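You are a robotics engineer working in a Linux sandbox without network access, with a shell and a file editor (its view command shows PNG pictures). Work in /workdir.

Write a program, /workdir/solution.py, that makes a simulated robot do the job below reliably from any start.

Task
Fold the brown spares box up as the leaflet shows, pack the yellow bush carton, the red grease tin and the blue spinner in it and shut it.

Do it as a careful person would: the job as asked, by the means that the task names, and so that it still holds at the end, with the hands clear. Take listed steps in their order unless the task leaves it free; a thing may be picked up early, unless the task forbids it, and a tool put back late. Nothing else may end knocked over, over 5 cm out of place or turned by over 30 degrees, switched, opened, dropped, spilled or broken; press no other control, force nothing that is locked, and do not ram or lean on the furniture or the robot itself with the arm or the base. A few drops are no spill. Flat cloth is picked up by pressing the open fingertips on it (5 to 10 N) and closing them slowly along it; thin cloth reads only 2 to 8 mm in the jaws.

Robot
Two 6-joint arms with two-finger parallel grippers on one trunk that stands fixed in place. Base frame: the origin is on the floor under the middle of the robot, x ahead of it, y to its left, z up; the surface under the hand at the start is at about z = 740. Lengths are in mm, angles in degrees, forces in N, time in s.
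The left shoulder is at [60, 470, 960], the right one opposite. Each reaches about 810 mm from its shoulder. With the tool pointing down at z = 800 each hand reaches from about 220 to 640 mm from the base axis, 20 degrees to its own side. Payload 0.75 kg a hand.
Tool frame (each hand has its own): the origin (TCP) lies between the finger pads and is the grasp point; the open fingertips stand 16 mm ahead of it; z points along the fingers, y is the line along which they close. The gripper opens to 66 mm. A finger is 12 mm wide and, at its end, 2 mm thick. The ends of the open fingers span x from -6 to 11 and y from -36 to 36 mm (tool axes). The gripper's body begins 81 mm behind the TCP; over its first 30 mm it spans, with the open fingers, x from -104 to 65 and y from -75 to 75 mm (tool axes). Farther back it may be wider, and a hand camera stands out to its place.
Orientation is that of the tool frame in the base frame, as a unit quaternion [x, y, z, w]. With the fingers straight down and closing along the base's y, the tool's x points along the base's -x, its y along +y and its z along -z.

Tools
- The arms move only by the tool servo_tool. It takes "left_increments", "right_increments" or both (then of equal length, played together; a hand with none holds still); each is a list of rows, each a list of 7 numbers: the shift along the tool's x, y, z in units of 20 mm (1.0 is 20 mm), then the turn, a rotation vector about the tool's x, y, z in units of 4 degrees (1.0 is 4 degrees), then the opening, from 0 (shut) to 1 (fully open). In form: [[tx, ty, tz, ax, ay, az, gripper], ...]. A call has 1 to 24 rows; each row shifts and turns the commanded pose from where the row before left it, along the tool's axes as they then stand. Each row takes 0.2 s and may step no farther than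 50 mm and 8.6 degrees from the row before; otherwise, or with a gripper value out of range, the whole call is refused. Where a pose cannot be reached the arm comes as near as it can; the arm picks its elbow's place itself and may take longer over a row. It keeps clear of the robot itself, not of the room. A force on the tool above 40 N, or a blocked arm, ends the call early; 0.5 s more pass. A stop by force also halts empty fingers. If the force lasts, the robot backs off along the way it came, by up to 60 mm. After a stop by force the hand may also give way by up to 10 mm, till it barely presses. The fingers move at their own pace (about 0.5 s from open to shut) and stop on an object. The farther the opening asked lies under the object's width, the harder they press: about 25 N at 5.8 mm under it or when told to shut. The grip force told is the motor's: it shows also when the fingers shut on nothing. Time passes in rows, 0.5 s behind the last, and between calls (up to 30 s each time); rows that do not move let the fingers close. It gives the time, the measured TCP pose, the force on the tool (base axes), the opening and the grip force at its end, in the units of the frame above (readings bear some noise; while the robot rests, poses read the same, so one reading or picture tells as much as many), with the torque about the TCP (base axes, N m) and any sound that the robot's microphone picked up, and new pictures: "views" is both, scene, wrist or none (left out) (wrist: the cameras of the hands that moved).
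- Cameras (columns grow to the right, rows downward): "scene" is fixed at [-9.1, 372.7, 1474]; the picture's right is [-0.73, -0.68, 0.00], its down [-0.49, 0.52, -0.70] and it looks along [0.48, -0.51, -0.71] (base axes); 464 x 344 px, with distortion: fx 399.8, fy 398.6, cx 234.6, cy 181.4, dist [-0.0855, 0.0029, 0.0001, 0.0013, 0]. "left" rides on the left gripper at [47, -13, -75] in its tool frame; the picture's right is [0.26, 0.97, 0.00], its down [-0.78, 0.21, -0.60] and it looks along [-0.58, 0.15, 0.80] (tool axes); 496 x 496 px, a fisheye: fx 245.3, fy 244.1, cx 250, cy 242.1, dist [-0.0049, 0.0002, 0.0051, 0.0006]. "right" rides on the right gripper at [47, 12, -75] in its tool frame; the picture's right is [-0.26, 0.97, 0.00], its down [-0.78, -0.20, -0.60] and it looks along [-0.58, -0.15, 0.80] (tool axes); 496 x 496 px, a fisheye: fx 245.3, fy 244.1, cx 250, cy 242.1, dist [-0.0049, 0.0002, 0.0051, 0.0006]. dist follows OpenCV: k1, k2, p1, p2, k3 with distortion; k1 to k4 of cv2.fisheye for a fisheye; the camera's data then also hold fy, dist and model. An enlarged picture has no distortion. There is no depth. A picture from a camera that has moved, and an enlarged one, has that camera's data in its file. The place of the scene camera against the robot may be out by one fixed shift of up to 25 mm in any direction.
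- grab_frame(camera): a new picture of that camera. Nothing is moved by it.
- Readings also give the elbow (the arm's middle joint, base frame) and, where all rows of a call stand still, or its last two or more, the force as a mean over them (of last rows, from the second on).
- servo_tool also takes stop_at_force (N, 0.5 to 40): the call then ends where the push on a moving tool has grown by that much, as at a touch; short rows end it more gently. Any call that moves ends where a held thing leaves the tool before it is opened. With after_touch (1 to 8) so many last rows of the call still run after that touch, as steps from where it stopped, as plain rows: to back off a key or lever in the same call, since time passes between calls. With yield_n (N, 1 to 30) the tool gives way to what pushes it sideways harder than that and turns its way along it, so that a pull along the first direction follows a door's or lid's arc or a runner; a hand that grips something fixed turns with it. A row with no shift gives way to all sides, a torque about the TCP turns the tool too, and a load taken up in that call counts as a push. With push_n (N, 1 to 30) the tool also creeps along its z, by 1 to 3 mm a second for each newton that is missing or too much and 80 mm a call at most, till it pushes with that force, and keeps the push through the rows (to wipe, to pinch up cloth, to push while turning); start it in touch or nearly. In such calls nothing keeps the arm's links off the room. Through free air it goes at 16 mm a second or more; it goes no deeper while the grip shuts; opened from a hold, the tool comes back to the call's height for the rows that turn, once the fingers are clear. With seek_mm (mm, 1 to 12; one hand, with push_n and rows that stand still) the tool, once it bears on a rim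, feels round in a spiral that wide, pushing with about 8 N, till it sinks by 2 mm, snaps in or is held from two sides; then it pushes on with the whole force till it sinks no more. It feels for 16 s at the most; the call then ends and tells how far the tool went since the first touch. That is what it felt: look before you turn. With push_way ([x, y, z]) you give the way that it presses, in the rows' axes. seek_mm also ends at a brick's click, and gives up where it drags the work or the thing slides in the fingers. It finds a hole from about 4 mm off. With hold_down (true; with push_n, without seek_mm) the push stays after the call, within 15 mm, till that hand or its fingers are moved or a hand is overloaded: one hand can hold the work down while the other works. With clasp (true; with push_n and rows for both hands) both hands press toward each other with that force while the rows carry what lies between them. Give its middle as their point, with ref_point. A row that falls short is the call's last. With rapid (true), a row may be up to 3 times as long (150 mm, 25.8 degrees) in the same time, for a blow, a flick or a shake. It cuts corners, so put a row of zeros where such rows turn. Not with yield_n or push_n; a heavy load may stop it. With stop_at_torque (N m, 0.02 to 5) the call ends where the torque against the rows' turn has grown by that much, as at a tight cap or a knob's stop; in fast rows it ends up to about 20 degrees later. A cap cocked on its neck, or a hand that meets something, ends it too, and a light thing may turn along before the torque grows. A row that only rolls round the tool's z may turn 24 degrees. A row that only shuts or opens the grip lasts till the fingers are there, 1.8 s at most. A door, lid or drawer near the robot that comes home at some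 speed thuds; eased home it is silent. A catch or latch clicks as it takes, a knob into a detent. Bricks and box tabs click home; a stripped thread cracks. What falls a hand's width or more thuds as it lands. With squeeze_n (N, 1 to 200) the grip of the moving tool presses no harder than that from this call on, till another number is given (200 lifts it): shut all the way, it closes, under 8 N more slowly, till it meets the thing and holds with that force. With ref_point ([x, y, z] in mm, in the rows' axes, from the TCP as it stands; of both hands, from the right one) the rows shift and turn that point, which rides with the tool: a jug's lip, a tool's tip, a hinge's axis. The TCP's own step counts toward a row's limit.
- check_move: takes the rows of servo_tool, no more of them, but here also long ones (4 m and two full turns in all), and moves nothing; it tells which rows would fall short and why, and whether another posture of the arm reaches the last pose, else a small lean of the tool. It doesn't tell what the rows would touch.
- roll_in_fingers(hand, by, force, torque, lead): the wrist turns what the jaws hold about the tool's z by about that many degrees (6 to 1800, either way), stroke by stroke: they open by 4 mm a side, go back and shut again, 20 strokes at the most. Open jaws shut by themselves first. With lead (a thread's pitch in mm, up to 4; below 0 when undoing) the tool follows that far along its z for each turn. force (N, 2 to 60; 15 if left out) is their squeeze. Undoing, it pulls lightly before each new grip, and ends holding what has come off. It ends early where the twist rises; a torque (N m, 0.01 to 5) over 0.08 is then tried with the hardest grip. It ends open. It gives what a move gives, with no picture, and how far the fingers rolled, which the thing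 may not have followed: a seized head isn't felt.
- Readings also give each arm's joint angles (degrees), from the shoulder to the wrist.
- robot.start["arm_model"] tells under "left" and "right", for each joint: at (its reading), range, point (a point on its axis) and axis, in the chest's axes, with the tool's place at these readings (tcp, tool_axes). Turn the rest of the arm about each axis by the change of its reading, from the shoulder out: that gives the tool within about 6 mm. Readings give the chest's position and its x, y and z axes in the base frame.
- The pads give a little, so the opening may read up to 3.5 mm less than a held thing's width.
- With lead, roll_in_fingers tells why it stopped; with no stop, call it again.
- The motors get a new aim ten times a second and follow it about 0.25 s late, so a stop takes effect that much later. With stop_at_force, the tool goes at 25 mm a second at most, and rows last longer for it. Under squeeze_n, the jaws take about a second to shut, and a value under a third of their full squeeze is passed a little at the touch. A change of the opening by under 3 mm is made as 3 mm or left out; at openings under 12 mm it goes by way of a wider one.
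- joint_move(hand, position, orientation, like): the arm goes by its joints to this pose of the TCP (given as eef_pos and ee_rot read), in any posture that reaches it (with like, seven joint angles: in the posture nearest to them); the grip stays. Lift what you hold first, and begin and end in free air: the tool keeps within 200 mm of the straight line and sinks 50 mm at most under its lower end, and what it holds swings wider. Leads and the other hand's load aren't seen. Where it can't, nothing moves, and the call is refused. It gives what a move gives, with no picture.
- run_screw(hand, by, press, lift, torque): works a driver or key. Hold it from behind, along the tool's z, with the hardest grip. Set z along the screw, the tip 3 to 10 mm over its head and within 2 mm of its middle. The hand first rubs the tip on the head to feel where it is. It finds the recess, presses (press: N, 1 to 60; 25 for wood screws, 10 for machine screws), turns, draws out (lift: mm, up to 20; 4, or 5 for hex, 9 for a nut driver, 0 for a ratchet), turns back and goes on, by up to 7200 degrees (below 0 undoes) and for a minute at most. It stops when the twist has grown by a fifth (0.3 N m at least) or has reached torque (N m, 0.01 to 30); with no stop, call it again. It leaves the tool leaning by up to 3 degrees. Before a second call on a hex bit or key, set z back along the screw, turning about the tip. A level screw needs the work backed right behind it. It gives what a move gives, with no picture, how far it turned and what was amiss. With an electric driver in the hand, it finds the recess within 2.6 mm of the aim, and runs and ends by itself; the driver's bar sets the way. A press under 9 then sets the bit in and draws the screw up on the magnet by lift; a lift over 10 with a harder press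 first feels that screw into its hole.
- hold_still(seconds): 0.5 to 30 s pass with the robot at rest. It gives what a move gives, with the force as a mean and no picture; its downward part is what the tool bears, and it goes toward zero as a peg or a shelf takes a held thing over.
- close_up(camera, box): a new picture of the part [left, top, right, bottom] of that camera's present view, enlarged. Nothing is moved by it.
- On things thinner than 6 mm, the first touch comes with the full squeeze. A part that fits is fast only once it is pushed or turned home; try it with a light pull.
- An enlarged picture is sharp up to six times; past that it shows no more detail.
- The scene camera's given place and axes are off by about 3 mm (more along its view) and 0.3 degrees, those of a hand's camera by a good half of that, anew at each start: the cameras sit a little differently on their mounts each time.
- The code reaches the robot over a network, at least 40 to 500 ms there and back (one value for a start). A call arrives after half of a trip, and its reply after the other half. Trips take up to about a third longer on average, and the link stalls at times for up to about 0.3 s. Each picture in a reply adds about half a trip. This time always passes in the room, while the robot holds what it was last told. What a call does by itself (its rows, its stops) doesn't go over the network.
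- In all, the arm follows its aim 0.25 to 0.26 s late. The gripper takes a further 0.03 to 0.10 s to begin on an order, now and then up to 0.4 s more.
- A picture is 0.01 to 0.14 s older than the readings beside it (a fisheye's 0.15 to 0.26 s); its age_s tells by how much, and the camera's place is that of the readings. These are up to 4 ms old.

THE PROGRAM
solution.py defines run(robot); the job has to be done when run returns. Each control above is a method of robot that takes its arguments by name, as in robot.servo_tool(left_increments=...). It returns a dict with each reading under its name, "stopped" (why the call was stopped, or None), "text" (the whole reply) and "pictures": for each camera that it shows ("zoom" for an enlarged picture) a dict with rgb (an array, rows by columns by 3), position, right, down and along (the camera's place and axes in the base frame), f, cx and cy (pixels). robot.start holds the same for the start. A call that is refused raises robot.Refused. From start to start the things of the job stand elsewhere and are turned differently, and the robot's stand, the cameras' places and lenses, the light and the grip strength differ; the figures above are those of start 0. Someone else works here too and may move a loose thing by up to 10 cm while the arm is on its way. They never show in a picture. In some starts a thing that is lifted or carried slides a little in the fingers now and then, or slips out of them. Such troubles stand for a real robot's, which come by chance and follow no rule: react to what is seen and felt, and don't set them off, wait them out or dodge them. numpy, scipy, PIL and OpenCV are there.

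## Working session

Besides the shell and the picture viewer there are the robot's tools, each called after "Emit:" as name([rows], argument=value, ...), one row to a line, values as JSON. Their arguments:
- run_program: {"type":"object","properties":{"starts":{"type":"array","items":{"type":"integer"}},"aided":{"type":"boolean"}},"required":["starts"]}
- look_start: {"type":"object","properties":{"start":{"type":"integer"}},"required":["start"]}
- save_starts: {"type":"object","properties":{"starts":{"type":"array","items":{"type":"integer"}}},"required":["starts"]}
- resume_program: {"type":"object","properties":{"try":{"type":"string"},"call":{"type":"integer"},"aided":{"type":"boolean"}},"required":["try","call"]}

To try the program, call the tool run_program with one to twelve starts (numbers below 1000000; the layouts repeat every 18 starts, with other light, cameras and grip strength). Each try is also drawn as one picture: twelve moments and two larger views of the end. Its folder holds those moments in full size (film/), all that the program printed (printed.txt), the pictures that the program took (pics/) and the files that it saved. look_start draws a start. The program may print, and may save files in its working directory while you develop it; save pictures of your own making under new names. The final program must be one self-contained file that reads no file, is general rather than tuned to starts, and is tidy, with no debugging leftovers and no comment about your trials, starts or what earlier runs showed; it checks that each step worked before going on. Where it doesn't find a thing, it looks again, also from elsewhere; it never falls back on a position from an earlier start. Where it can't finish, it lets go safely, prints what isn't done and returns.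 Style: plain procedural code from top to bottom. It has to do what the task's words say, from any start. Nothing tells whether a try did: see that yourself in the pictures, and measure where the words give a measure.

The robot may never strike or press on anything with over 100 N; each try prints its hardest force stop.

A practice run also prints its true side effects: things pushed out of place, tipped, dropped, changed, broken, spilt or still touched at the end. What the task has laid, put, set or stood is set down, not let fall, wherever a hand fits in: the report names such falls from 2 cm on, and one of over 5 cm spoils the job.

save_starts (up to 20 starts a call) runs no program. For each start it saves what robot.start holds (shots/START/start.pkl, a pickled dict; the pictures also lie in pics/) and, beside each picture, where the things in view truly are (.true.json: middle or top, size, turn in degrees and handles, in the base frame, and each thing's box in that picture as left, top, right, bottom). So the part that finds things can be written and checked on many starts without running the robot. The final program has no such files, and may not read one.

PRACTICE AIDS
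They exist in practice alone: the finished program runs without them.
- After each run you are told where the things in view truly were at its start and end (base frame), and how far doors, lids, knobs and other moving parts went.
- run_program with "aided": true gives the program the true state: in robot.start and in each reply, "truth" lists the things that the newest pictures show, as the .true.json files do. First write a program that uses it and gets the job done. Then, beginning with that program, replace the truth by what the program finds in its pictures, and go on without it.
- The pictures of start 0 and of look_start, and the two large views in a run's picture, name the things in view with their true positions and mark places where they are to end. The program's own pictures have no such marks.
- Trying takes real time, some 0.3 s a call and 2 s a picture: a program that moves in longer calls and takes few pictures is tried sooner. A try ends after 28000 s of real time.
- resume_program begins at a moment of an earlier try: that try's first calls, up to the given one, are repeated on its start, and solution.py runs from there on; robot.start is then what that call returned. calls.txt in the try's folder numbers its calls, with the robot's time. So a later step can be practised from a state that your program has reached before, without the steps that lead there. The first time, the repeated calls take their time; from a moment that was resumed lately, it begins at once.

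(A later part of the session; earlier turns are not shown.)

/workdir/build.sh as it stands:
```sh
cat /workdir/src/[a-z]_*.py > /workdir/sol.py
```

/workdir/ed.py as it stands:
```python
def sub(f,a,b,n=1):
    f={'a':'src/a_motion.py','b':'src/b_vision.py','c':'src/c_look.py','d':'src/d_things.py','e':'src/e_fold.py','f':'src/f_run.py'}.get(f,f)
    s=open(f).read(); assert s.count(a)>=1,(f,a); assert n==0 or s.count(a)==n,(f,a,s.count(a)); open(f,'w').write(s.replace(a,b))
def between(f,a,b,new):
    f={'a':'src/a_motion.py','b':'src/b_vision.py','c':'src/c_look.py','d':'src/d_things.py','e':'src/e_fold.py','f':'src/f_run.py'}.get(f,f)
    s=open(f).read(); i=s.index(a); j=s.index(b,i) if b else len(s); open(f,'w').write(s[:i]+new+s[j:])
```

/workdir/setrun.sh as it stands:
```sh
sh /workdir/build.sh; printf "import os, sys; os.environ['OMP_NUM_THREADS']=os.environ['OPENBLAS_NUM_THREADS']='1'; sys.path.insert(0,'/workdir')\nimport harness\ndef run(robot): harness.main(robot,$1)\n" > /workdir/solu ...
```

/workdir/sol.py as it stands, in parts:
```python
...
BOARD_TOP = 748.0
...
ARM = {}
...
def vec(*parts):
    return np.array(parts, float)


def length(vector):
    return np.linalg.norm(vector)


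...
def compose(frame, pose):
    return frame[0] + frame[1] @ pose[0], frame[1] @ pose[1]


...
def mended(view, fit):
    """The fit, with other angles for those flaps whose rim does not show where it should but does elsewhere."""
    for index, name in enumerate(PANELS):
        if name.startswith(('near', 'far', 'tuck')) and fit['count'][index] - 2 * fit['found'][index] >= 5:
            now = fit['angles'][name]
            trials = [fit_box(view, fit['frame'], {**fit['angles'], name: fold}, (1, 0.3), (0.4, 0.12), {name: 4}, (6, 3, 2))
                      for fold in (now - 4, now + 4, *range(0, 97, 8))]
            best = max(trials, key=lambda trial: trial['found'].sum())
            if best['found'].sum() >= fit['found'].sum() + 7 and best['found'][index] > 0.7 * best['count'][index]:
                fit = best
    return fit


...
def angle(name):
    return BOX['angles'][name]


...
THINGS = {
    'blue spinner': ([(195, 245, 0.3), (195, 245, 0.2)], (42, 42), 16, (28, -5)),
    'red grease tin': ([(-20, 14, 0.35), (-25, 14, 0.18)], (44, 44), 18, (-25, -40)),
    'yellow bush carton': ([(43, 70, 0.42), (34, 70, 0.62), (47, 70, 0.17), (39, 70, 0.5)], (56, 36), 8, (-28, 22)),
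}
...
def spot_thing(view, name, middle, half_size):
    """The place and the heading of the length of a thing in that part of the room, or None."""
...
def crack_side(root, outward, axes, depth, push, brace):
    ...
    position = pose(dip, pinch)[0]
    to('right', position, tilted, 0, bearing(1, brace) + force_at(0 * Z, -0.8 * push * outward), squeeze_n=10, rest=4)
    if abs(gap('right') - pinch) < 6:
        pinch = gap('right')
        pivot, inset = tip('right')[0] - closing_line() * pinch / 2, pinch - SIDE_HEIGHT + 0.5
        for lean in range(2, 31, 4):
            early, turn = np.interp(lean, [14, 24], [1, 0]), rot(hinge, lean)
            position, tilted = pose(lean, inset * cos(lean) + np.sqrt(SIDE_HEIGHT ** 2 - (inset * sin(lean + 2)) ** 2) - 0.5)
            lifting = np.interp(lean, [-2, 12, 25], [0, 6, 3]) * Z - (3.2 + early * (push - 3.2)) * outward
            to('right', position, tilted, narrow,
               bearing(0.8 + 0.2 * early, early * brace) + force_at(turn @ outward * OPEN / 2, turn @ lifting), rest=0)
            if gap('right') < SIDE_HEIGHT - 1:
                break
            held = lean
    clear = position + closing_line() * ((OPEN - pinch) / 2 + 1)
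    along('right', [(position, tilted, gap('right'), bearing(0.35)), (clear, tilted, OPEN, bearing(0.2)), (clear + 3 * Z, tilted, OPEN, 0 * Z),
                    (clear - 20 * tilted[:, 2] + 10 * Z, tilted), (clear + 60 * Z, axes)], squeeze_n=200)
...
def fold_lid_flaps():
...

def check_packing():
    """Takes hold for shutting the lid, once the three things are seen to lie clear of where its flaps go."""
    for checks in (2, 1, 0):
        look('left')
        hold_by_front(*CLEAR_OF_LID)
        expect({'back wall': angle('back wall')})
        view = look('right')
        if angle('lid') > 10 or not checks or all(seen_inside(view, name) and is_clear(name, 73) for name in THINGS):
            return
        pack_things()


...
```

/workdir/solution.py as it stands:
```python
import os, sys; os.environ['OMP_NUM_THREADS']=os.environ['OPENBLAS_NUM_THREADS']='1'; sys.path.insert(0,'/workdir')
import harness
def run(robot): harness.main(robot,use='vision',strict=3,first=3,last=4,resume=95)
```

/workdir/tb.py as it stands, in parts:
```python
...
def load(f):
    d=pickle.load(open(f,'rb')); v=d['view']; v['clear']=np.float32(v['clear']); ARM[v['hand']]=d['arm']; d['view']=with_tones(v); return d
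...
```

```bash
cd /workdir; cat tv8.out | cut -c1-170; grep -E "crack_side r|anchor|## look|TROUBLE|>>" runs/097_start7/log.txt | sed -E 's/ +/ /g; s/fold_side>//' | cut -c1-110 | head -64
```

```text
093_start0 looks 40 mend time 0
093_start1 looks 46 mend time 0
093_start10 looks 25 mend time 0
093_start11 looks 41 mend time 0
093_start13 818 look {'near wing': (94, 100, 92)} 146.0 162.0
093_start13 looks 46 mend time 1
093_start15 looks 44 mend time 0
093_start3 looks 44 mend time 0
093_start4 looks 46 mend time 0
093_start6 looks 42 mend time 0
093_start7 looks 52 mend time 0
093_start8 looks 42 mend time 0
093_start9 450 raise_front>look {'far back ear': (-7, -2, -7)} 161.0 169.0
093_start9 looks 26 mend time 1
095_start10 looks 41 mend time 0
095_start13 looks 39 mend time 0
095_start16 looks 40 mend time 0
095_start17 looks 41 mend time 0
095_start20 422 look {'near front ear': (-9, -13, -13)} 212.0 230.0
095_start20 431 look {'near front ear': (-9, -13, -13)} 130.0 149.0
095_start20 looks 45 mend time 1
095_start21 418 fold_ear>look {'near side': (85, 81, 81)} 131.0 163.0
095_start21 450 look {'far front ear': (35, 96, 87)} 212.0 229.0
095_start21 459 look {'far front ear': (35, 88, 87)} 144.0 167.0
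095_start21 476 look {'far front ear': (35, 96, 87)} 220.0 245.0
095_start21 484 look {'far front ear': (35, 88, 87)} 145.0 170.0
095_start21 looks 22 mend time 2
095_start22 looks 45 mend time 0
095_start23 617 look {'far wing': (92, -1, 0)} 223.0 266.0
095_start23 639 fold_wing>look {'far wing': (92, -1, 0)} 239.0 281.0
095_start23 673 look {'far wing': (92, 2, 0)} 257.0 301.0
095_start23 835 check_packing>look {'far wing': (92, 1, 0)} 327.0 370.0
095_start23 looks 47 mend time 2
095_start24 looks 48 mend time 0
095_start26 430 fold_side>look {'far side': (0, 10, 9)} 158.0 205.0
095_start26 looks 49 mend time 0
095_start5 712 fold_tuck>look {'near front ear': (90, 79, 90)} 371.0 387.0
095_start5 looks 44 mend time 0
095_start7 looks 54 mend time 0
## look 250 r True 98 [392.2 -3.1] -1.9 err [-0.6 -0.3 0.1] 
 >> anchor right [0. 0.1 0. 0. 0. 0. ]
## look 262 r True 97 [392.4 -3.1] -1.9 err [-0.5 -0.3 0.1] 
 >> anchor right [-0.3 -0.2 -0.3 0. 0. 0. ]
270 crack_side r [-104. -47. -1.] e [-0.7 -2.1 -1.5] Fz 20 g 66.1 | box0,0,-0 
271 crack_side r [-100. -48. -0.] e [ 1.3 -0.7 0.3] Fz 23 g 58.8 | box0,0,-0 
272 crack_side r [-100. -47. 2.] e [ 0.3 -0.1 -0.2] Fz 23 g 58.5 | box0,0,-0 sN=4
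273 crack_side r [-100. -47. 4.] e [ 0.1 0. -0.3] Fz 24 g 58.5 | box0,0,-0 sN=9
274 crack_side r [-99. -47. 6.] e [ 0.5 0.2 -0. ] Fz 25 g 58.0 | box0,0,-0 sN=14
275 crack_side r [-99. -47. 8.] e [ 0.6 0.3 -0.4] Fz 25 g 57.7 | box0,0,-0 sN=18
276 crack_side r [-98. -47. 10.] e [ 0.6 0.3 -0.3] Fz 23 g 57.4 | box0,0,-0 sN=22
277 crack_side r [-97. -47. 12.] e [ 0.6 0.6 -0. ] Fz 21 g 57.1 | box0,0,-0 sN=25
278 crack_side r [-91. -47. 11.] e [ 6.1 0.7 -2.8] Fz 13 g 43.1 | box0,0,-0 sN=7
279 crack_side r [-101. -48. 75.] e [-0. -0.8 -1.1] Fz -5 g 66.1 | box1,0,-0 
## look 282 r True 97 [392.8 -2.6] -1.8 err [-0.2 0.2 0.2] 
 >> anchor right [0.1 0.1 0.3 0. 0. 0. ]
## look 297 r True 93 93 [392.8 -3. ] -1.8 err [-0.7 -0. -0.1] sN=58
 >> anchor right [-0.1 -0.1 0.2 0. 0. 0. ]
## look 310 r True 96 [393.3 -3.6] -1.8 err [-0.2 -0.6 -0. ] sN=85 eNF=-8 eNB=-7
 >> anchor right [ 0. -0.4 0.4 0.1 -0. 0. ]
## look 316 r True 96 [392.9 -3.5] -1.8 err [-0.5 -0.5 -0. ] 
 >> anchor right [0. 0. 0.1 0. 0. 0. ]
## look 326 r True 95 [393. -3.7] -1.8 err [-0.5 -0.7 -0. ] 
 >> anchor right [-0.6 0.4 0. 0. 0. 0. ]
331 crack_side r [103. -55. 3.] e [-0.5 0.2 0.5] Fz 22 g 65.8 | box0,1,0 
332 crack_side r [102. -55. 3.] e [ 1.5 -0.1 -0.2] Fz 19 g 63.8 | box0,1,-0 
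333 crack_side r [102. -55. 4.] e [-0.5 -0.1 -0.4] Fz 16 g 63.8 | box0,1,-0 sF=4
334 crack_side r [101. -55. 7.] e [-0.9 -0.4 -0.6] Fz 15 g 63.6 | box0,1,-0 sF=9
335 crack_side r [100. -56. 9.] e [-1.3 -0.6 -0.3] Fz 15 g 63.0 | box0,1,-0 sF=14
336 crack_side r [ 99. -56. 11.] e [-1.7 -0.8 -0.9] Fz 15 g 62.7 | box0,1,-0 sF=18
337 crack_side r [ 99. -57. 13.] e [-1.7 -2.2 -0.6] Fz 16 g 61.6 | box-0,0,-1 sF=24
338 crack_side r [ 89. -57. 11.] e [-10.3 -2.4 -4.2] Fz 19 g 42.6 | box-0,0,-1 sF=6
339 crack_side r [102. -57. 75.] e [ 0.8 -2.1 -1.2] Fz 0 g 65.5 | box-1,0,-1 
## look 342 r True 97 [392.7 -2.2] -2.3 err [0.3 1.2 0.1] 
 >> anchor right [-0.1 0. 0.5 -0.1 -0.1 -0.2]
350 crack_side r [103. -56. 3.] e [-0.4 -1.4 0.5] Fz 24 g 65.5 | box-0,-1,-0 
351 crack_side r [102. -56. 3.] e [1.4 0.4 0.1] Fz 20 g 62.2 | box-0,-1,-0 
352 crack_side r [102. -57. 4.] e [-0.1 -0.1 -0.5] Fz 18 g 61.9 | box-0,-1,-0 sF=10
353 crack_side r [101. -57. 6.] e [-0.7 -0.1 -0.5] Fz 17 g 61.6 | box-0,-1,-0 sF=15
354 crack_side r [101. -57. 8.] e [-0.9 -0.4 -0.6] Fz 14 g 61.3 | box-0,-1,-0 sF=20
355 crack_side r [100. -57. 10.] e [-1.2 -0.7 -0.8] Fz 15 g 60.8 | box-1,-1,-0 sF=24
356 crack_side r [ 99. -58. 13.] e [-1.5 -0.9 -0.7] Fz 15 g 60.2 | box-1,-1,-0 sF=29
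357 crack_side r [ 98. -58. 15.] e [-1.6 -1.6 -0.5] Fz 14 g 59.1 | box-1,-1,-0 sF=35
358 crack_side r [ 97. -59. 17.] e [-1.4 -2.6 -0.2] Fz 12 g 57.4 | box-1,-1,-0 sF=39
359 crack_side r [ 96. -60. 18.] e [-0.9 -2.9 -0.5] Fz 13 g 56.3 | box-1,-1,-1 sF=44
360 crack_side r [100. -58. 80.] e [-0.1 -1.2 0. ] Fz 1 g 66.1 | box-1,-1,-1 sF=17
## look 363 r True 97 [391.7 -1.9] -2.8 err [0.4 1.5 0. ] 
 >> anchor right [ 0.5 0.3 1.3 -0. -0.2 -0. ]
## look 378 r True 96 [390.9 -2.6] -3.1 err [0. 1.2 0.2] sF=60
 >> anchor right [ 0.9 -0.5 0.9 -0.1 -0.4 0. ]
## look 393 r True 96 [390.9 -3.8] -3.1 err [ 0.4 -0. 0.2] sF=85 eFF=-4 eFB=-3
## look 398 l True 99 [390.1 -3.1] -3.1 err [-0.4 0.7 0.2] 
 >> anchor right [-0.3 -0.2 -0.1 -0.1 0.1 0. ]
 >> anchor left [0.1 0. 0.2 0. 0. 0. ]
## look 408 l True 99 [390.4 -3.2] -3.1 err [-0.2 0.6 0.2] 
 >> anchor left [0. 0.1 0.1 0. 0. 0. ]
## look 424 l True 98 [389.5 -3.3] -3.3 err [-0.6 0.1 0.2] eNF=87
 >> anchor left [-0.2 1.2 -0.2 0.2 0.4 0. ]
## look 439 l True 98 [389.6 -3.1] -3.0 err [-0.3 0.1 0.3] eFF=88
```

```bash
cd /workdir && cat > p2.py <<'EOF'
from ed import *
sub('c',"""            if best['found'].sum() >= fit['found'].sum() + 7 and best['found'][index] > 0.7 * best['count'][index]:
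""","""            gain = best['found'] - fit['found']
            if min(gain.sum(), gain[index]) >= 7 and best['found'][index] > 0.7 * best['count'][index]:
""")
sub('e',"(3.2 + early * (push - 3.2)) * outward","(4.5 + early * (push - 4.5)) * outward")
sub('e',"""    check_packing()
    back, lid""","""    check_packing()
    if angle('lid') < 10 and min(angle('near wing'), angle('far wing'), angle('tuck flap')) < 60:
        fold_lid_flaps()
    back, lid""")
EOF
python3 p2.py && sh build.sh && cp sol.py solv.py && export OMP_NUM_THREADS=1 && python3 tv8.py '095_start2[136]' | cut -c1-150; cat > tv9.py <<'EOF'
"""tv9.py RUNGLOB: spot_thing again on all views that looked for things: errors against the truth"""
import sys,glob,pickle; from solv import *
np.set_printoptions(precision=1,suppress=True,linewidth=220); N=[0,0,0]
for r in sorted(glob.glob('runs/'+sys.argv[1])):
    for f in sorted(glob.glob(f'{r}/view_*.pkl')):
        d=pickle.load(open(f,'rb')); v=d['view']; w=d['where']
        if not any(k in w for k in('survey','hover','lies_inside','check_packing')) or 'white' not in d['arm']: continue
        v['clear']=np.float32(v['clear']); ARM[v['hand']]=d['arm']; off=d['offset']
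        for name in THINGS:
            t=d['now'].get(name); c=None if t is None else compose(off,(vec(*t['centre']),np.eye(3)))[0]
            if 'survey' in w: s=spot_thing(v,name,vec(450,200,BOARD_TOP+8),vec(280,450))
            elif 'hover' in w:
                if c is None or length((c-v['eye'][0])[:2])>70: continue
                s=spot_thing(v,name,c,vec(90,90))
            else: s=spot_thing(v,name,d['frame'][0]+11.5*Z,vec(110,110))
            N[0]+=1
            if s is not None and (c is None or length((s[0]-c)[:2])>12): N[1]+=1; print(r[5:],v['id'],w[-18:],name,'WRONG',s[0],c,flush=True)
            if s is None and c is not None and 'survey' not in w and ('hover' in w or length((c-d['frame'][0])[:2])<90): N[2]+=1; print(r[5:],v['id'],w[-18:],name,'missed',flush=True)
print(N)
EOF
time python3 tv9.py '09[35]_*' | cut -c1-150 | tail -40
```

```text
095_start21 418 fold_ear>look {'near side': (85, 81, 81)} 131.0 163.0
095_start21 450 look {'far front ear': (35, 96, 87)} 212.0 229.0
095_start21 459 look {'far front ear': (35, 88, 87)} 144.0 167.0
095_start21 476 look {'far front ear': (35, 96, 87)} 220.0 245.0
095_start21 484 look {'far front ear': (35, 88, 87)} 145.0 170.0
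095_start21 looks 22 mend time 2
095_start23 617 look {'far wing': (92, -1, 0)} 223.0 266.0
095_start23 639 fold_wing>look {'far wing': (92, -1, 0)} 239.0 281.0
095_start23 673 look {'far wing': (92, 2, 0)} 257.0 301.0
095_start23 835 check_packing>look {'far wing': (92, 1, 0)} 327.0 370.0
095_start23 looks 47 mend time 2
095_start26 430 fold_side>look {'far side': (0, 10, 9)} 158.0 205.0
095_start26 looks 49 mend time 0
093_start1 52 survey yellow bush carton WRONG [623.5  71.  756. ] [610.1  54.8 758. ]
095_start22 788 pack>take>hover yellow bush carton missed
095_start22 840 pack>take>hover yellow bush carton missed
095_start22 892 pack>take>hover yellow bush carton missed
095_start23 868 check_packing>look blue spinner missed
095_start23 868 check_packing>look red grease tin missed
095_start23 868 check_packing>look yellow bush carton missed
095_start23 871 check_packing>look blue spinner missed
095_start23 871 check_packing>look red grease tin missed
095_start23 871 check_packing>look yellow bush carton missed
095_start23 874 check_packing>look blue spinner missed
095_start23 874 check_packing>look red grease tin missed
095_start23 874 check_packing>look yellow bush carton missed
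[845, 1, 12]
real	0m37.644s
user	0m24.891s
sys	0m5.760s
```

```bash
cd /workdir && cp -r src old/src_098 && sh setrun.sh "use='vision',strict=6"
```

```text
(no output)
```

Emit:
run_program(starts=[100,101,102,103,104,105,106,107,108,109,110,111], aided=true)

```text
start 100: the program ran to its end; ended at 1441 s after 834 calls; force stops 1, the hardest at 40 N; side effects: none; picture: runs/098_start100/film.png
truly, at the start (base frame, mm): brown spares box middle [352.0, -103.0, 749.0], turned 180.0 degrees; yellow bush carton middle [511.0, 118.0, 758.0], turned 90.0 degrees; brown spares box inside top [352.0, -105.0, 751.0], turned 180.0 degrees; red grease tin middle [347.0, 226.0, 758.0], turned 41.0 degrees; blue spinner middle [492.0, 247.0, 756.0], turned 11.0 degrees; black work board middle [352.0, -150.0, 744.0], turned -90.0 degrees; brown spares box right side middle [245.0, -103.0, 749.0], turned to -0.0 degrees (shut 90.0, open 0.0); brown spares box back wall middle [352.0, -216.0, 749.0], turned to -0.0 degrees (shut 90.0, open 0.0); brown spares box front wall middle [352.0, 9.0, 749.0], turned to -0.0 degrees (shut 90.0, open 0.0); brown spares box inner wall middle [352.0, 66.0, 749.0], turned to 0.0 degrees (shut 90.0, open 0.0); brown spares box right back ear middle [245.0, -215.0, 749.0], turned to 0.0 degrees (shut 90.0, open 0.0); brown spares box left side middle [459.0, -103.0, 749.0], turned to -0.0 degrees (shut 90.0, open 0.0); brown spares box right front ear middle [245.0, 9.0, 749.0], turned to -0.0 degrees (shut 90.0, open 0.0); brown spares box wall top middle [352.0, 38.0, 749.0], turned to -0.0 degrees (shut 90.0, open 0.0); brown spares box left back ear middle [459.0, -215.0, 749.0], turned to 0.0 degrees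 (shut 90.0, open 0.0); brown spares box left front ear middle [459.0, 9.0, 749.0], turned to -0.0 degrees (shut 90.0, open 0.0)
truly, at the end (base frame, mm): brown spares box middle [367.0, 2.0, 749.0], turned 180.0 degrees; yellow bush carton middle [337.0, 25.0, 761.0], turned -90.0 degrees; brown spares box inside top [367.0, 0.0, 751.0], turned 180.0 degrees; red grease tin middle [341.0, -34.0, 761.0], turned 40.0 degrees; blue spinner middle [395.0, 0.0, 761.0], turned 8.0 degrees; red plug middle [443.0, 383.0, 746.0], turned 90.0 degrees; white plug middle [443.0, 425.0, 746.0], turned 90.0 degrees; brown spares box wall top middle [367.0, 86.0, 801.0], turned to 85.5 degrees (shut 90.0, open 0.0); brown spares box right front ear middle [314.0, 86.0, 775.0], turned to 89.6 degrees (shut 90.0, open 0.0); brown spares box front wall middle [367.0, 89.0, 775.0], turned to 89.5 degrees (shut 90.0, open 0.0); brown spares box lid flap middle [367.0, 78.0, 784.0], turned to 91.0 degrees (shut 90.0, open 0.0); brown spares box inner wall middle [367.0, 82.0, 776.0], turned to 93.7 degrees (shut 90.0, open 0.0); purple lead middle [562.0, 340.0, 743.0]; red lead middle [562.0, 383.0, 743.0]; white lead middle [562.0, 425.0, 743.0]; brown spares box lid middle [367.0, -3.0, 803.0], turned to 88.8 degrees (shut 90.0, open 0.0)
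truly, parts that move: brown spares box right side turns from 90 (shut) to 0 (open) degrees: -0 at the start, -0 to 146.9 on the way, 89.1 at the end; brown spares box back wall turns from 90 (shut) to 0 (open) degrees: -0 at the start, -1.8 to 89.5 on the way, 89.5 at the end; brown spares box front wall turns from 90 (shut) to 0 (open) degrees: -0 at the start, -0 to 90.6 on the way, 89.5 at the end; brown spares box inner wall turns from 90 (shut) to 0 (open) degrees: 0 at the start, 0 to 106.2 on the way, 93.7 at the end; brown spares box right back ear turns from 90 (shut) to 0 (open) degrees: 0 at the start, -28.2 to 148.7 on the way, 89.6 at the end; brown spares box left side turns from 90 (shut) to 0 (open) degrees: -0 at the start, -0 to 143 on the way, 91.2 at the end; brown spares box right front ear turns from 90 (shut) to 0 (open) degrees: -0 at the start, -28.3 to 148.3 on the way, 89.6 at the end; brown spares box wall top turns from 90 (shut) to 0 (open) degrees: -0 at the start, -0 to 97.5 on the way, 85.5 at the end
While folding the sides: a hand met something in its way.
The box is folded, packed and shut.

start 101: the program ran to its end; ended at 1465 s after 849 calls; force stops 0; side effects: none; picture: runs/098_start101/film.png
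truly, at the start (base frame, mm): brown spares box middle [402.0, -103.0, 749.0], turned -180.0 degrees; yellow bush carton middle [435.0, 186.0, 758.0], turned -17.0 degrees; brown spares box inside top [402.0, -105.0, 751.0], turned -180.0 degrees; red grease tin middle [329.0, 254.0, 755.0], turned -84.0 degrees; blue spinner middle [360.0, 171.0, 758.0], turned -111.0 degrees; brown spares box right side middle [295.0, -103.0, 749.0], turned to -0.0 degrees (shut 90.0, open 0.0); brown spares box right front ear middle [295.0, 9.0, 749.0], turned to -0.0 degrees (shut 90.0, open 0.0); brown spares box front wall middle [402.0, 9.0, 749.0], turned to -0.0 degrees (shut 90.0, open 0.0); black work board middle [402.0, -150.0, 744.0], turned -90.0 degrees; brown spares box wall top middle [402.0, 38.0, 749.0], turned to 0.0 degrees (shut 90.0, open 0.0); brown spares box inner wall middle [402.0, 66.0, 749.0], turned to 0.0 degrees (shut 90.0, open 0.0); brown spares box right back ear middle [295.0, -215.0, 749.0], turned to 0.0 degrees (shut 90.0, open 0.0); brown spares box back wall middle [402.0, -216.0, 749.0], turned to -0.0 degrees (shut 90.0, open 0.0); brown spares box left side middle [509.0, -103.0, 749.0], turned to -0.0 degrees (shut 90.0, open 0.0); brown spares box left front ear middle [509.0, 9.0, 749.0], turned to -0.0 degrees (shut 90.0, open 0.0); purple plug middle [493.0, 341.0, 746.0], turned 90.0 degrees
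truly, at the end (base frame, mm): brown spares box middle [385.0, -5.0, 749.0], turned 176.0 degrees; yellow bush carton middle [356.0, 15.0, 761.0], turned -93.0 degrees; brown spares box inside top [385.0, -7.0, 751.0], turned 176.0 degrees; red grease tin middle [357.0, -45.0, 761.0], turned -87.0 degrees; blue spinner middle [411.0, -11.0, 761.0], turned -115.0 degrees; purple plug middle [493.0, 341.0, 746.0], turned 90.0 degrees; red plug middle [493.0, 383.0, 746.0], turned 90.0 degrees; white plug middle [493.0, 425.0, 746.0], turned 90.0 degrees; brown spares box wall top middle [391.0, 78.0, 800.0], turned to 91.6 degrees (shut 90.0, open 0.0); brown spares box right front ear middle [339.0, 81.0, 775.0], turned to 89.6 degrees (shut 90.0, open 0.0); brown spares box front wall middle [391.0, 81.0, 775.0], turned to 89.4 degrees (shut 90.0, open 0.0); brown spares box lid flap middle [390.0, 70.0, 782.0], turned to 87.9 degrees (shut 90.0, open 0.0); brown spares box inner wall middle [391.0, 74.0, 775.0], turned to 87.6 degrees (shut 90.0, open 0.0); black work board middle [402.0, -150.0, 744.0], turned -90.0 degrees; purple lead middle [612.0, 340.0, 743.0]; red lead middle [612.0, 383.0, 743.0]
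truly, parts that move: brown spares box right side turns from 90 (shut) to 0 (open) degrees: -0 at the start, -0 to 147.5 on the way, 89.5 at the end; brown spares box right front ear turns from 90 (shut) to 0 (open) degrees: -0 at the start, -31.3 to 149 on the way, 89.6 at the end; brown spares box front wall turns from 90 (shut) to 0 (open) degrees: -0 at the start, -0 to 90.7 on the way, 89.4 at the end; brown spares box wall top turns from 90 (shut) to 0 (open) degrees: 0 at the start, 0 to 97.5 on the way, 91.6 at the end; brown spares box inner wall turns from 90 (shut) to 0 (open) degrees: 0 at the start, 0 to 107.3 on the way, 87.6 at the end; brown spares box right back ear turns from 90 (shut) to 0 (open) degrees: 0 at the start, -31.2 to 148.8 on the way, 89.4 at the end; brown spares box back wall turns from 90 (shut) to 0 (open) degrees: -0 at the start, -1.7 to 88.3 on the way, 87.5 at the end; brown spares box left side turns from 90 (shut) to 0 (open) degrees: -0 at the start, -0 to 139.8 on the way, 90.4 at the end
The box is folded, packed and shut.

start 102: the program ran to its end; ended at 667 s after 407 calls; force stops 4, the hardest at 40 N; side effects: none; picture: runs/098_start102/film.png
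truly, at the start (base frame, mm): brown spares box middle [365.0, -147.0, 749.0], turned 179.0 degrees; yellow bush carton middle [513.0, 110.0, 758.0], turned 100.0 degrees; brown spares box inside top [365.0, -149.0, 751.0], turned 179.0 degrees; red grease tin middle [408.0, 173.0, 758.0], turned -112.0 degrees; blue spinner middle [311.0, 127.0, 758.0], turned -105.0 degrees; brown spares box right side middle [257.0, -146.0, 749.0], turned to -0.0 degrees (shut 90.0, open 0.0); black work board middle [364.0, -194.0, 744.0], turned -91.0 degrees; brown spares box front wall middle [366.0, -35.0, 749.0], turned to -0.0 degrees (shut 90.0, open 0.0); brown spares box right front ear middle [259.0, -33.0, 749.0], turned to -0.0 degrees (shut 90.0, open 0.0); brown spares box wall top middle [366.0, -6.0, 749.0], turned to -0.0 degrees (shut 90.0, open 0.0); brown spares box back wall middle [364.0, -259.0, 749.0], turned to -0.0 degrees (shut 90.0, open 0.0); brown spares box right back ear middle [257.0, -258.0, 749.0], turned to 0.0 degrees (shut 90.0, open 0.0); brown spares box left side middle [472.0, -148.0, 749.0], turned to -0.0 degrees (shut 90.0, open 0.0); brown spares box inner wall middle [366.0, 23.0, 749.0], turned to 0.0 degrees (shut 90.0, open 0.0); brown spares box left front ear middle [473.0, -35.0, 749.0], turned to -0.0 degrees (shut 90.0, open 0.0); brown spares box left back ear middle [471.0, -260.0, 749.0], turned to 0.0 degrees (shut 90.0, open 0.0)
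truly, at the end (base frame, mm): brown spares box middle [386.0, -4.0, 749.0], turned 180.0 degrees; yellow bush carton middle [332.0, 501.0, 750.0], turned 89.0 degrees; brown spares box inside top [386.0, -6.0, 751.0], turned 180.0 degrees; red grease tin middle [328.0, 346.0, 750.0], turned -112.0 degrees; blue spinner middle [332.0, 424.0, 750.0], turned -105.0 degrees; red plug middle [443.0, 333.0, 746.0], turned 90.0 degrees; purple plug middle [443.0, 291.0, 746.0], turned 90.0 degrees; white plug middle [443.0, 375.0, 746.0], turned 90.0 degrees; brown spares box inner wall middle [387.0, 166.0, 750.0], turned to 0.0 degrees (shut 90.0, open 0.0); brown spares box lid flap middle [383.0, -326.0, 749.0], turned to -0.0 degrees (shut 90.0, open 0.0); brown spares box wall top middle [387.0, 137.0, 750.0], turned to 0.0 degrees (shut 90.0, open 0.0); brown spares box right front ear middle [280.0, 109.0, 753.0], turned to 0.0 degrees (shut 90.0, open 0.0); brown spares box front wall middle [386.0, 108.0, 750.0], turned to 0.0 degrees (shut 90.0, open 0.0); brown spares box right lid wing middle [287.0, -226.0, 750.0], turned to 0.0 degrees (shut 90.0, open 0.0); brown spares box lid middle [384.0, -223.0, 750.0], turned to -0.0 degrees (shut 90.0, open 0.0); red lead middle [562.0, 333.0, 743.0]
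truly, parts that move: brown spares box right side turns from 90 (shut) to 0 (open) degrees: -0 at the start, -0 to 25 on the way, 7.6 at the end; brown spares box front wall turns from 90 (shut) to 0 (open) degrees: -0 at the start, -0 to -0 on the way, 0 at the end; brown spares box right front ear turns from 90 (shut) to 0 (open) degrees: -0 at the start, -0 to -0 on the way, 0 at the end; brown spares box wall top turns from 90 (shut) to 0 (open) degrees: -0 at the start, -0 to -0 on the way, 0 at the end; brown spares box back wall turns from 90 (shut) to 0 (open) degrees: -0 at the start, -0 to -0 on the way, 0 at the end; brown spares box right back ear turns from 90 (shut) to 0 (open) degrees: 0 at the start, 0 to 0 on the way, 0 at the end; brown spares box left side turns from 90 (shut) to 0 (open) degrees: -0 at the start, -0 to -0 on the way, 0 at the end; brown spares box inner wall turns from 90 (shut) to 0 (open) degrees: 0 at the start, 0 to 0 on the way, 0 at the end
While folding the sides: a hand met something in its way.
While folding the sides: a hand met something in its way.
While folding the sides: a hand met something in its way.
While folding the sides: a hand met something in its way.
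Not done: folding the sides, folding the front ears, folding the front wall, folding the back ears, folding the back wall, folding the wings and the tuck flap, packing the three things, shutting the lid.

start 103: the program ran to its end; ended at 1268 s after 716 calls; force stops 0; side effects: none; picture: runs/098_start103/film.png
truly, at the start (base frame, mm): brown spares box middle [417.0, -46.0, 749.0], turned 179.0 degrees; yellow bush carton middle [491.0, 203.0, 758.0], turned 45.0 degrees; brown spares box inside top [417.0, -47.0, 751.0], turned 179.0 degrees; red grease tin middle [307.0, 148.0, 758.0], turned -29.0 degrees; blue spinner middle [351.0, 270.0, 758.0], turned -152.0 degrees; brown spares box right side middle [310.0, -44.0, 749.0], turned to -0.0 degrees (shut 90.0, open 0.0); brown spares box right back ear middle [308.0, -155.0, 749.0], turned to 0.0 degrees (shut 90.0, open 0.0); black work board middle [416.0, -92.0, 744.0], turned -91.0 degrees; brown spares box back wall middle [415.0, -158.0, 749.0], turned to -0.0 degrees (shut 90.0, open 0.0); brown spares box right front ear middle [312.0, 69.0, 749.0], turned to -0.0 degrees (shut 90.0, open 0.0); brown spares box inner wall middle [420.0, 124.0, 749.0], turned to 0.0 degrees (shut 90.0, open 0.0); brown spares box right lid wing middle [316.0, -266.0, 749.0], turned to 0.0 degrees (shut 90.0, open 0.0); brown spares box wall top middle [420.0, 95.0, 749.0], turned to -0.0 degrees (shut 90.0, open 0.0); brown spares box front wall middle [419.0, 67.0, 749.0], turned to -0.0 degrees (shut 90.0, open 0.0); brown spares box lid middle [413.0, -265.0, 749.0], turned to 0.0 degrees (shut 90.0, open 0.0); purple plug middle [493.0, 391.0, 746.0], turned 90.0 degrees
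truly, at the end (base frame, mm): brown spares box middle [390.0, -1.0, 749.0], turned 176.0 degrees; yellow bush carton middle [330.0, 430.0, 750.0], turned -90.0 degrees; brown spares box inside top [390.0, -3.0, 751.0], turned 176.0 degrees; red grease tin middle [331.0, 505.0, 750.0], turned 150.0 degrees; blue spinner middle [330.0, 346.0, 750.0], turned -153.0 degrees; brown spares box lid flap middle [369.0, -271.0, 895.0], turned to 1.1 degrees (shut 90.0, open 0.0); brown spares box lid middle [375.0, -191.0, 832.0], turned to -0.2 degrees (shut 90.0, open 0.0); brown spares box left lid wing middle [452.0, -187.0, 849.0], turned to 93.0 degrees (shut 90.0, open 0.0); brown spares box right lid wing middle [278.0, -186.0, 834.0], turned to 0.0 degrees (shut 90.0, open 0.0); purple plug middle [493.0, 391.0, 746.0], turned 90.0 degrees; brown spares box wall top middle [396.0, 82.0, 801.0], turned to 80.2 degrees (shut 90.0, open 0.0); red plug middle [493.0, 433.0, 746.0], turned 90.0 degrees; brown spares box right front ear middle [344.0, 86.0, 776.0], turned to 89.6 degrees (shut 90.0, open 0.0); brown spares box front wall middle [397.0, 86.0, 775.0], turned to 89.5 degrees (shut 90.0, open 0.0); white plug middle [493.0, 475.0, 746.0], turned 90.0 degrees; brown spares box inner wall middle [396.0, 78.0, 776.0], turned to 98.9 degrees (shut 90.0, open 0.0)
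truly, parts that move: brown spares box right side turns from 90 (shut) to 0 (open) degrees: -0 at the start, -0 to 146.6 on the way, 88.9 at the end; brown spares box right back ear turns from 90 (shut) to 0 (open) degrees: 0 at the start, -27.9 to 148.8 on the way, 88.7 at the end; brown spares box back wall turns from 90 (shut) to 0 (open) degrees: -0 at the start, -1.7 to 87.5 on the way, 38.4 at the end; brown spares box right front ear turns from 90 (shut) to 0 (open) degrees: -0 at the start, -27.9 to 148.7 on the way, 89.6 at the end; brown spares box inner wall turns from 90 (shut) to 0 (open) degrees: 0 at the start, 0 to 108.4 on the way, 98.9 at the end; brown spares box right lid wing turns from 90 (shut) to 0 (open) degrees: 0 at the start, 0 to 0 on the way, 0 at the end; brown spares box wall top turns from 90 (shut) to 0 (open) degrees: -0 at the start, -0 to 97.5 on the way, 80.2 at the end; brown spares box front wall turns from 90 (shut) to 0 (open) degrees: -0 at the start, -0 to 90.8 on the way, 89.5 at the end
While clearing the board: a thing slipped out of the fingers.
While folding the wings and the tuck flap: a pose was out of reach.
While folding the wings and the tuck flap: a pose was out of reach.
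While folding the wings and the tuck flap: a pose was out of reach.
While folding the wings and the tuck flap: a pose was out of reach.
Not done: folding the wings and the tuck flap, packing the three things, shutting the lid.

start 104: the program ran to its end; ended at 1695 s after 858 calls; force stops 0; side effects: none; picture: runs/098_start104/film.png
truly, at the start (base frame, mm): brown spares box middle [404.0, -55.0, 749.0], turned -179.0 degrees; yellow bush carton middle [549.0, 270.0, 758.0], turned 12.0 degrees; brown spares box inside top [404.0, -57.0, 751.0], turned -179.0 degrees; red grease tin middle [482.0, 282.0, 758.0], turned 2.0 degrees; blue spinner middle [545.0, 166.0, 758.0], turned 18.0 degrees; brown spares box right side middle [297.0, -56.0, 749.0], turned to -0.0 degrees (shut 90.0, open 0.0); brown spares box inner wall middle [403.0, 115.0, 749.0], turned to 0.0 degrees (shut 90.0, open 0.0); black work board middle [405.0, -102.0, 744.0], turned -89.0 degrees; brown spares box wall top middle [403.0, 86.0, 749.0], turned to -0.0 degrees (shut 90.0, open 0.0); purple plug middle [493.0, 391.0, 746.0], turned 90.0 degrees; brown spares box right front ear middle [296.0, 56.0, 749.0], turned to -0.0 degrees (shut 90.0, open 0.0); brown spares box front wall middle [403.0, 57.0, 749.0], turned to -0.0 degrees (shut 90.0, open 0.0); brown spares box right back ear middle [299.0, -168.0, 749.0], turned to 0.0 degrees (shut 90.0, open 0.0); brown spares box back wall middle [406.0, -167.0, 749.0], turned to -0.0 degrees (shut 90.0, open 0.0); red plug middle [493.0, 433.0, 746.0], turned 90.0 degrees; brown spares box left side middle [512.0, -54.0, 749.0], turned to -0.0 degrees (shut 90.0, open 0.0)
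truly, at the end (base frame, mm): brown spares box middle [374.0, 0.0, 749.0], turned 175.0 degrees; yellow bush carton middle [347.0, 24.0, 761.0], turned -95.0 degrees; brown spares box inside top [374.0, -2.0, 751.0], turned 175.0 degrees; red grease tin middle [344.0, -35.0, 761.0], turned -34.0 degrees; blue spinner middle [402.0, -9.0, 761.0], turned 10.0 degrees; purple plug middle [493.0, 391.0, 746.0], turned 90.0 degrees; brown spares box wall top middle [382.0, 83.0, 801.0], turned to 84.6 degrees (shut 90.0, open 0.0); brown spares box right front ear middle [329.0, 88.0, 775.0], turned to 89.6 degrees (shut 90.0, open 0.0); red plug middle [493.0, 433.0, 746.0], turned 90.0 degrees; brown spares box lid flap middle [381.0, 75.0, 788.0], turned to 89.5 degrees (shut 90.0, open 0.0); brown spares box front wall middle [382.0, 86.0, 775.0], turned to 89.5 degrees (shut 90.0, open 0.0); brown spares box inner wall middle [381.0, 79.0, 776.0], turned to 94.6 degrees (shut 90.0, open 0.0); white plug middle [493.0, 475.0, 746.0], turned 90.0 degrees; brown spares box right lid wing middle [298.0, 4.0, 785.0], turned to 93.5 degrees (shut 90.0, open 0.0); brown spares box lid middle [373.0, -8.0, 805.0], turned to 89.5 degrees (shut 90.0, open 0.0); brown spares box right side middle [292.0, 7.0, 775.0], turned to 89.1 degrees (shut 90.0, open 0.0)
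truly, parts that move: brown spares box right side turns from 90 (shut) to 0 (open) degrees: -0 at the start, -0 to 144.5 on the way, 89.1 at the end; brown spares box inner wall turns from 90 (shut) to 0 (open) degrees: 0 at the start, 0 to 110.5 on the way, 94.6 at the end; brown spares box wall top turns from 90 (shut) to 0 (open) degrees: -0 at the start, -0 to 97.5 on the way, 84.6 at the end; brown spares box right front ear turns from 90 (shut) to 0 (open) degrees: -0 at the start, -23.3 to 148.7 on the way, 89.6 at the end; brown spares box front wall turns from 90 (shut) to 0 (open) degrees: -0 at the start, -0 to 91 on the way, 89.5 at the end; brown spares box right back ear turns from 90 (shut) to 0 (open) degrees: 0 at the start, -23.3 to 149 on the way, 89.4 at the end; brown spares box back wall turns from 90 (shut) to 0 (open) degrees: -0 at the start, -1.7 to 89 on the way, 87.3 at the end; brown spares box left side turns from 90 (shut) to 0 (open) degrees: -0 at the start, -0 to 143.6 on the way, 90.7 at the end
The box is folded, packed and shut.

start 105: the program ran to its end; ended at 1414 s after 852 calls; force stops 0; side effects: none; picture: runs/098_start105/film.png
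truly, at the start (base frame, mm): brown spares box middle [470.0, -138.0, 749.0], turned -180.0 degrees; yellow bush carton middle [329.0, 201.0, 758.0], turned 33.0 degrees; brown spares box inside top [470.0, -139.0, 751.0], turned -180.0 degrees; red grease tin middle [562.0, 153.0, 758.0], turned -78.0 degrees; blue spinner middle [383.0, 93.0, 758.0], turned 30.0 degrees; brown spares box right side middle [363.0, -138.0, 749.0], turned to -0.0 degrees (shut 90.0, open 0.0); brown spares box right back ear middle [363.0, -250.0, 749.0], turned to 0.0 degrees (shut 90.0, open 0.0); black work board middle [470.0, -184.0, 744.0], turned -90.0 degrees; brown spares box back wall middle [470.0, -250.0, 749.0], turned to -0.0 degrees (shut 90.0, open 0.0); brown spares box right front ear middle [362.0, -26.0, 749.0], turned to -0.0 degrees (shut 90.0, open 0.0); brown spares box front wall middle [469.0, -25.0, 749.0], turned to -0.0 degrees (shut 90.0, open 0.0); brown spares box wall top middle [469.0, 3.0, 749.0], turned to -0.0 degrees (shut 90.0, open 0.0); brown spares box left side middle [577.0, -137.0, 749.0], turned to -0.0 degrees (shut 90.0, open 0.0); brown spares box inner wall middle [469.0, 32.0, 749.0], turned to 0.0 degrees (shut 90.0, open 0.0); brown spares box right lid wing middle [374.0, -361.0, 749.0], turned to 0.0 degrees (shut 90.0, open 0.0); brown spares box left back ear middle [577.0, -249.0, 749.0], turned to 0.0 degrees (shut 90.0, open 0.0)
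truly, at the end (base frame, mm): brown spares box middle [386.0, 3.0, 749.0], turned 178.0 degrees; yellow bush carton middle [358.0, 26.0, 761.0], turned -92.0 degrees; brown spares box inside top [386.0, 1.0, 751.0], turned 178.0 degrees; red grease tin middle [360.0, -35.0, 761.0], turned 72.0 degrees; blue spinner middle [415.0, -6.0, 761.0], turned 28.0 degrees; brown spares box wall top middle [389.0, 86.0, 800.0], turned to 93.7 degrees (shut 90.0, open 0.0); brown spares box right front ear middle [337.0, 88.0, 775.0], turned to 89.6 degrees (shut 90.0, open 0.0); brown spares box front wall middle [389.0, 90.0, 775.0], turned to 89.5 degrees (shut 90.0, open 0.0); brown spares box lid flap middle [389.0, 78.0, 782.0], turned to 88.0 degrees (shut 90.0, open 0.0); red plug middle [543.0, 333.0, 746.0], turned 90.0 degrees; brown spares box inner wall middle [389.0, 82.0, 775.0], turned to 85.5 degrees (shut 90.0, open 0.0); purple plug middle [543.0, 291.0, 746.0], turned 90.0 degrees; brown spares box lid middle [386.0, -4.0, 802.0], turned to 91.6 degrees (shut 90.0, open 0.0); brown spares box right lid wing middle [310.0, 2.0, 782.0], turned to 92.7 degrees (shut 90.0, open 0.0); brown spares box right side middle [305.0, 6.0, 775.0], turned to 89.8 degrees (shut 90.0, open 0.0); black work board middle [468.0, -182.0, 744.0], turned -90.0 degrees
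truly, parts that move: brown spares box right side turns from 90 (shut) to 0 (open) degrees: -0 at the start, -0 to 147.1 on the way, 89.8 at the end; brown spares box right back ear turns from 90 (shut) to 0 (open) degrees: 0 at the start, -28.9 to 148.4 on the way, 89.4 at the end; brown spares box back wall turns from 90 (shut) to 0 (open) degrees: -0 at the start, -1.7 to 87.9 on the way, 87.5 at the end; brown spares box right front ear turns from 90 (shut) to 0 (open) degrees: -0 at the start, -29 to 148.7 on the way, 89.6 at the end; brown spares box front wall turns from 90 (shut) to 0 (open) degrees: -0 at the start, -0 to 90.7 on the way, 89.5 at the end; brown spares box wall top turns from 90 (shut) to 0 (open) degrees: -0 at the start, -0 to 97.9 on the way, 93.7 at the end; brown spares box left side turns from 90 (shut) to 0 (open) degrees: -0 at the start, -0 to 141.8 on the way, 91.4 at the end; brown spares box inner wall turns from 90 (shut) to 0 (open) degrees: 0 at the start, 0 to 108.8 on the way, 85.5 at the end
The box is folded, packed and shut.

start 106: the program ran to its end; ended at 1580 s after 785 calls; force stops 0; side effects: none; picture: runs/098_start106/film.png
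truly, at the start (base frame, mm): brown spares box middle [401.0, -91.0, 749.0], turned -179.0 degrees; yellow bush carton middle [538.0, 190.0, 758.0], turned 15.0 degrees; brown spares box inside top [401.0, -93.0, 751.0], turned -179.0 degrees; red grease tin middle [350.0, 255.0, 757.0], turned 146.0 degrees; blue spinner middle [407.0, 146.0, 758.0], turned 151.0 degrees; purple plug middle [493.0, 341.0, 746.0], turned 90.0 degrees; red plug middle [493.0, 383.0, 746.0], turned 90.0 degrees; brown spares box inner wall middle [397.0, 78.0, 749.0], turned to 0.0 degrees (shut 90.0, open 0.0); white plug middle [493.0, 425.0, 746.0], turned 90.0 degrees; brown spares box wall top middle [398.0, 50.0, 749.0], turned to 0.0 degrees (shut 90.0, open 0.0); brown spares box right side middle [294.0, -94.0, 749.0], turned to -0.0 degrees (shut 90.0, open 0.0); purple lead middle [612.0, 340.0, 743.0]; brown spares box right front ear middle [291.0, 18.0, 749.0], turned to -0.0 degrees (shut 90.0, open 0.0); brown spares box front wall middle [398.0, 21.0, 749.0], turned to -0.0 degrees (shut 90.0, open 0.0); red lead middle [612.0, 383.0, 743.0]; brown spares box left front ear middle [505.0, 24.0, 749.0], turned to -0.0 degrees (shut 90.0, open 0.0)
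truly, at the end (base frame, mm): brown spares box middle [384.0, 1.0, 749.0], turned 178.0 degrees; yellow bush carton middle [358.0, 19.0, 761.0], turned -93.0 degrees; brown spares box inside top [384.0, -1.0, 751.0], turned 178.0 degrees; red grease tin middle [358.0, -38.0, 761.0], turned 144.0 degrees; blue spinner middle [414.0, -8.0, 761.0], turned 133.0 degrees; white plug middle [493.0, 425.0, 746.0], turned 90.0 degrees; brown spares box wall top middle [387.0, 84.0, 801.0], turned to 83.7 degrees (shut 90.0, open 0.0); brown spares box right front ear middle [335.0, 86.0, 775.0], turned to 89.6 degrees (shut 90.0, open 0.0); brown spares box lid flap middle [387.0, 76.0, 789.0], turned to 89.6 degrees (shut 90.0, open 0.0); brown spares box front wall middle [387.0, 87.0, 775.0], turned to 89.5 degrees (shut 90.0, open 0.0); brown spares box inner wall middle [387.0, 80.0, 776.0], turned to 95.4 degrees (shut 90.0, open 0.0); purple lead middle [612.0, 340.0, 743.0]; red lead middle [612.0, 383.0, 743.0]; brown spares box lid middle [384.0, -7.0, 805.0], turned to 89.4 degrees (shut 90.0, open 0.0); black work board middle [400.0, -137.0, 744.0], turned -89.0 degrees; brown spares box right lid wing middle [308.0, 0.0, 786.0], turned to 93.2 degrees (shut 90.0, open 0.0)
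truly, parts that move: brown spares box inner wall turns from 90 (shut) to 0 (open) degrees: 0 at the start, 0 to 108.7 on the way, 95.4 at the end; brown spares box wall top turns from 90 (shut) to 0 (open) degrees: 0 at the start, 0 to 97.5 on the way, 83.7 at the end; brown spares box right side turns from 90 (shut) to 0 (open) degrees: -0 at the start, -0 to 145.9 on the way, 89.1 at the end; brown spares box right front ear turns from 90 (shut) to 0 (open) degrees: -0 at the start, -26.9 to 148.7 on the way, 89.6 at the end; brown spares box front wall turns from 90 (shut) to 0 (open) degrees: -0 at the start, -0 to 90.7 on the way, 89.5 at the end; brown spares box left front ear turns from 90 (shut) to 0 (open) degrees: -0 at the start, -17.9 to 148 on the way, 89.6 at the end; brown spares box right back ear turns from 90 (shut) to 0 (open) degrees: 0 at the start, -26.9 to 148.9 on the way, 89.4 at the end; brown spares box back wall turns from 90 (shut) to 0 (open) degrees: -0 at the start, -1.7 to 88 on the way, 87.3 at the end
The box is folded, packed and shut.

start 107: the program ran to its end; ended at 1531 s after 828 calls; force stops 0; side effects: none; picture: runs/098_start107/film.png
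truly, at the start (base frame, mm): brown spares box middle [395.0, -148.0, 749.0], turned -179.0 degrees; yellow bush carton middle [385.0, 131.0, 758.0], turned 24.0 degrees; brown spares box inside top [395.0, -149.0, 751.0], turned -179.0 degrees; red grease tin middle [509.0, 39.0, 758.0], turned 162.0 degrees; blue spinner middle [282.0, 26.0, 758.0], turned 111.0 degrees; brown spares box inner wall middle [393.0, 22.0, 749.0], turned to 0.0 degrees (shut 90.0, open 0.0); brown spares box wall top middle [393.0, -7.0, 749.0], turned to -0.0 degrees (shut 90.0, open 0.0); brown spares box right front ear middle [286.0, -37.0, 749.0], turned to -0.0 degrees (shut 90.0, open 0.0); brown spares box front wall middle [393.0, -35.0, 749.0], turned to -0.0 degrees (shut 90.0, open 0.0); brown spares box back wall middle [397.0, -260.0, 749.0], turned to -0.0 degrees (shut 90.0, open 0.0); black work board middle [396.0, -194.0, 744.0], turned -89.0 degrees; brown spares box right back ear middle [290.0, -261.0, 749.0], turned to 0.0 degrees (shut 90.0, open 0.0); brown spares box right side middle [288.0, -149.0, 749.0], turned to -0.0 degrees (shut 90.0, open 0.0); brown spares box left back ear middle [504.0, -258.0, 749.0], turned to 0.0 degrees (shut 90.0, open 0.0); brown spares box lid middle [398.0, -367.0, 749.0], turned to 0.0 degrees (shut 90.0, open 0.0); brown spares box left front ear middle [500.0, -34.0, 749.0], turned to -0.0 degrees (shut 90.0, open 0.0)
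truly, at the end (base frame, mm): brown spares box middle [382.0, -11.0, 749.0], turned 177.0 degrees; yellow bush carton middle [352.0, 14.0, 761.0], turned -94.0 degrees; brown spares box inside top [382.0, -13.0, 751.0], turned 177.0 degrees; red grease tin middle [353.0, -45.0, 761.0], turned 126.0 degrees; blue spinner middle [408.0, -17.0, 761.0], turned 102.0 degrees; red plug middle [493.0, 333.0, 746.0], turned 90.0 degrees; purple plug middle [493.0, 291.0, 746.0], turned 90.0 degrees; white plug middle [493.0, 375.0, 746.0], turned 90.0 degrees; brown spares box wall top middle [386.0, 72.0, 801.0], turned to 89.8 degrees (shut 90.0, open 0.0); brown spares box right front ear middle [334.0, 75.0, 775.0], turned to 89.6 degrees (shut 90.0, open 0.0); brown spares box lid flap middle [386.0, 64.0, 789.0], turned to 89.6 degrees (shut 90.0, open 0.0); brown spares box front wall middle [387.0, 76.0, 775.0], turned to 89.4 degrees (shut 90.0, open 0.0); brown spares box inner wall middle [386.0, 69.0, 775.0], turned to 89.4 degrees (shut 90.0, open 0.0); black work board middle [395.0, -194.0, 744.0], turned -89.0 degrees; red lead middle [612.0, 333.0, 743.0]; white lead middle [612.0, 375.0, 743.0]
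truly, parts that move: brown spares box inner wall turns from 90 (shut) to 0 (open) degrees: 0 at the start, 0 to 107.3 on the way, 89.4 at the end; brown spares box wall top turns from 90 (shut) to 0 (open) degrees: -0 at the start, -0 to 98 on the way, 89.8 at the end; brown spares box right front ear turns from 90 (shut) to 0 (open) degrees: -0 at the start, -25.8 to 148.7 on the way, 89.6 at the end; brown spares box front wall turns from 90 (shut) to 0 (open) degrees: -0 at the start, -0 to 90.9 on the way, 89.4 at the end; brown spares box back wall turns from 90 (shut) to 0 (open) degrees: -0 at the start, -1.7 to 87.9 on the way, 87.3 at the end; brown spares box right back ear turns from 90 (shut) to 0 (open) degrees: 0 at the start, -25.8 to 149 on the way, 89.4 at the end; brown spares box right side turns from 90 (shut) to 0 (open) degrees: -0 at the start, -0 to 145.5 on the way, 89.2 at the end; brown spares box left back ear turns from 90 (shut) to 0 (open) degrees: 0 at the start, -12.8 to 148.4 on the way, 89.5 at the end
The box is folded, packed and shut.

start 108: the program ran to its end; ended at 1336 s after 804 calls; force stops 0; side effects: none; picture: runs/098_start108/film.png
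truly, at the start (base frame, mm): brown spares box middle [482.0, -147.0, 749.0], turned 170.0 degrees; yellow bush carton middle [297.0, 59.0, 758.0], turned -88.0 degrees; brown spares box inside top [481.0, -148.0, 751.0], turned 170.0 degrees; red grease tin middle [481.0, 205.0, 755.0], turned -33.0 degrees; blue spinner middle [314.0, 159.0, 758.0], turned -101.0 degrees; brown spares box right side middle [376.0, -128.0, 749.0], turned to -0.0 degrees (shut 90.0, open 0.0); brown spares box right back ear middle [356.0, -238.0, 749.0], turned to 0.0 degrees (shut 90.0, open 0.0); black work board middle [454.0, -198.0, 744.0], turned -89.0 degrees; brown spares box back wall middle [462.0, -257.0, 749.0], turned to -0.0 degrees (shut 90.0, open 0.0); brown spares box right front ear middle [396.0, -17.0, 749.0], turned to -0.0 degrees (shut 90.0, open 0.0); brown spares box front wall middle [502.0, -36.0, 749.0], turned to -0.0 degrees (shut 90.0, open 0.0); brown spares box right lid wing middle [347.0, -348.0, 749.0], turned to 0.0 degrees (shut 90.0, open 0.0); brown spares box lid middle [442.0, -362.0, 749.0], turned to 0.0 degrees (shut 90.0, open 0.0); brown spares box wall top middle [507.0, -8.0, 749.0], turned to 0.0 degrees (shut 90.0, open 0.0); brown spares box left side middle [587.0, -166.0, 749.0], turned to -0.0 degrees (shut 90.0, open 0.0); brown spares box left back ear middle [567.0, -276.0, 749.0], turned to 0.0 degrees (shut 90.0, open 0.0)
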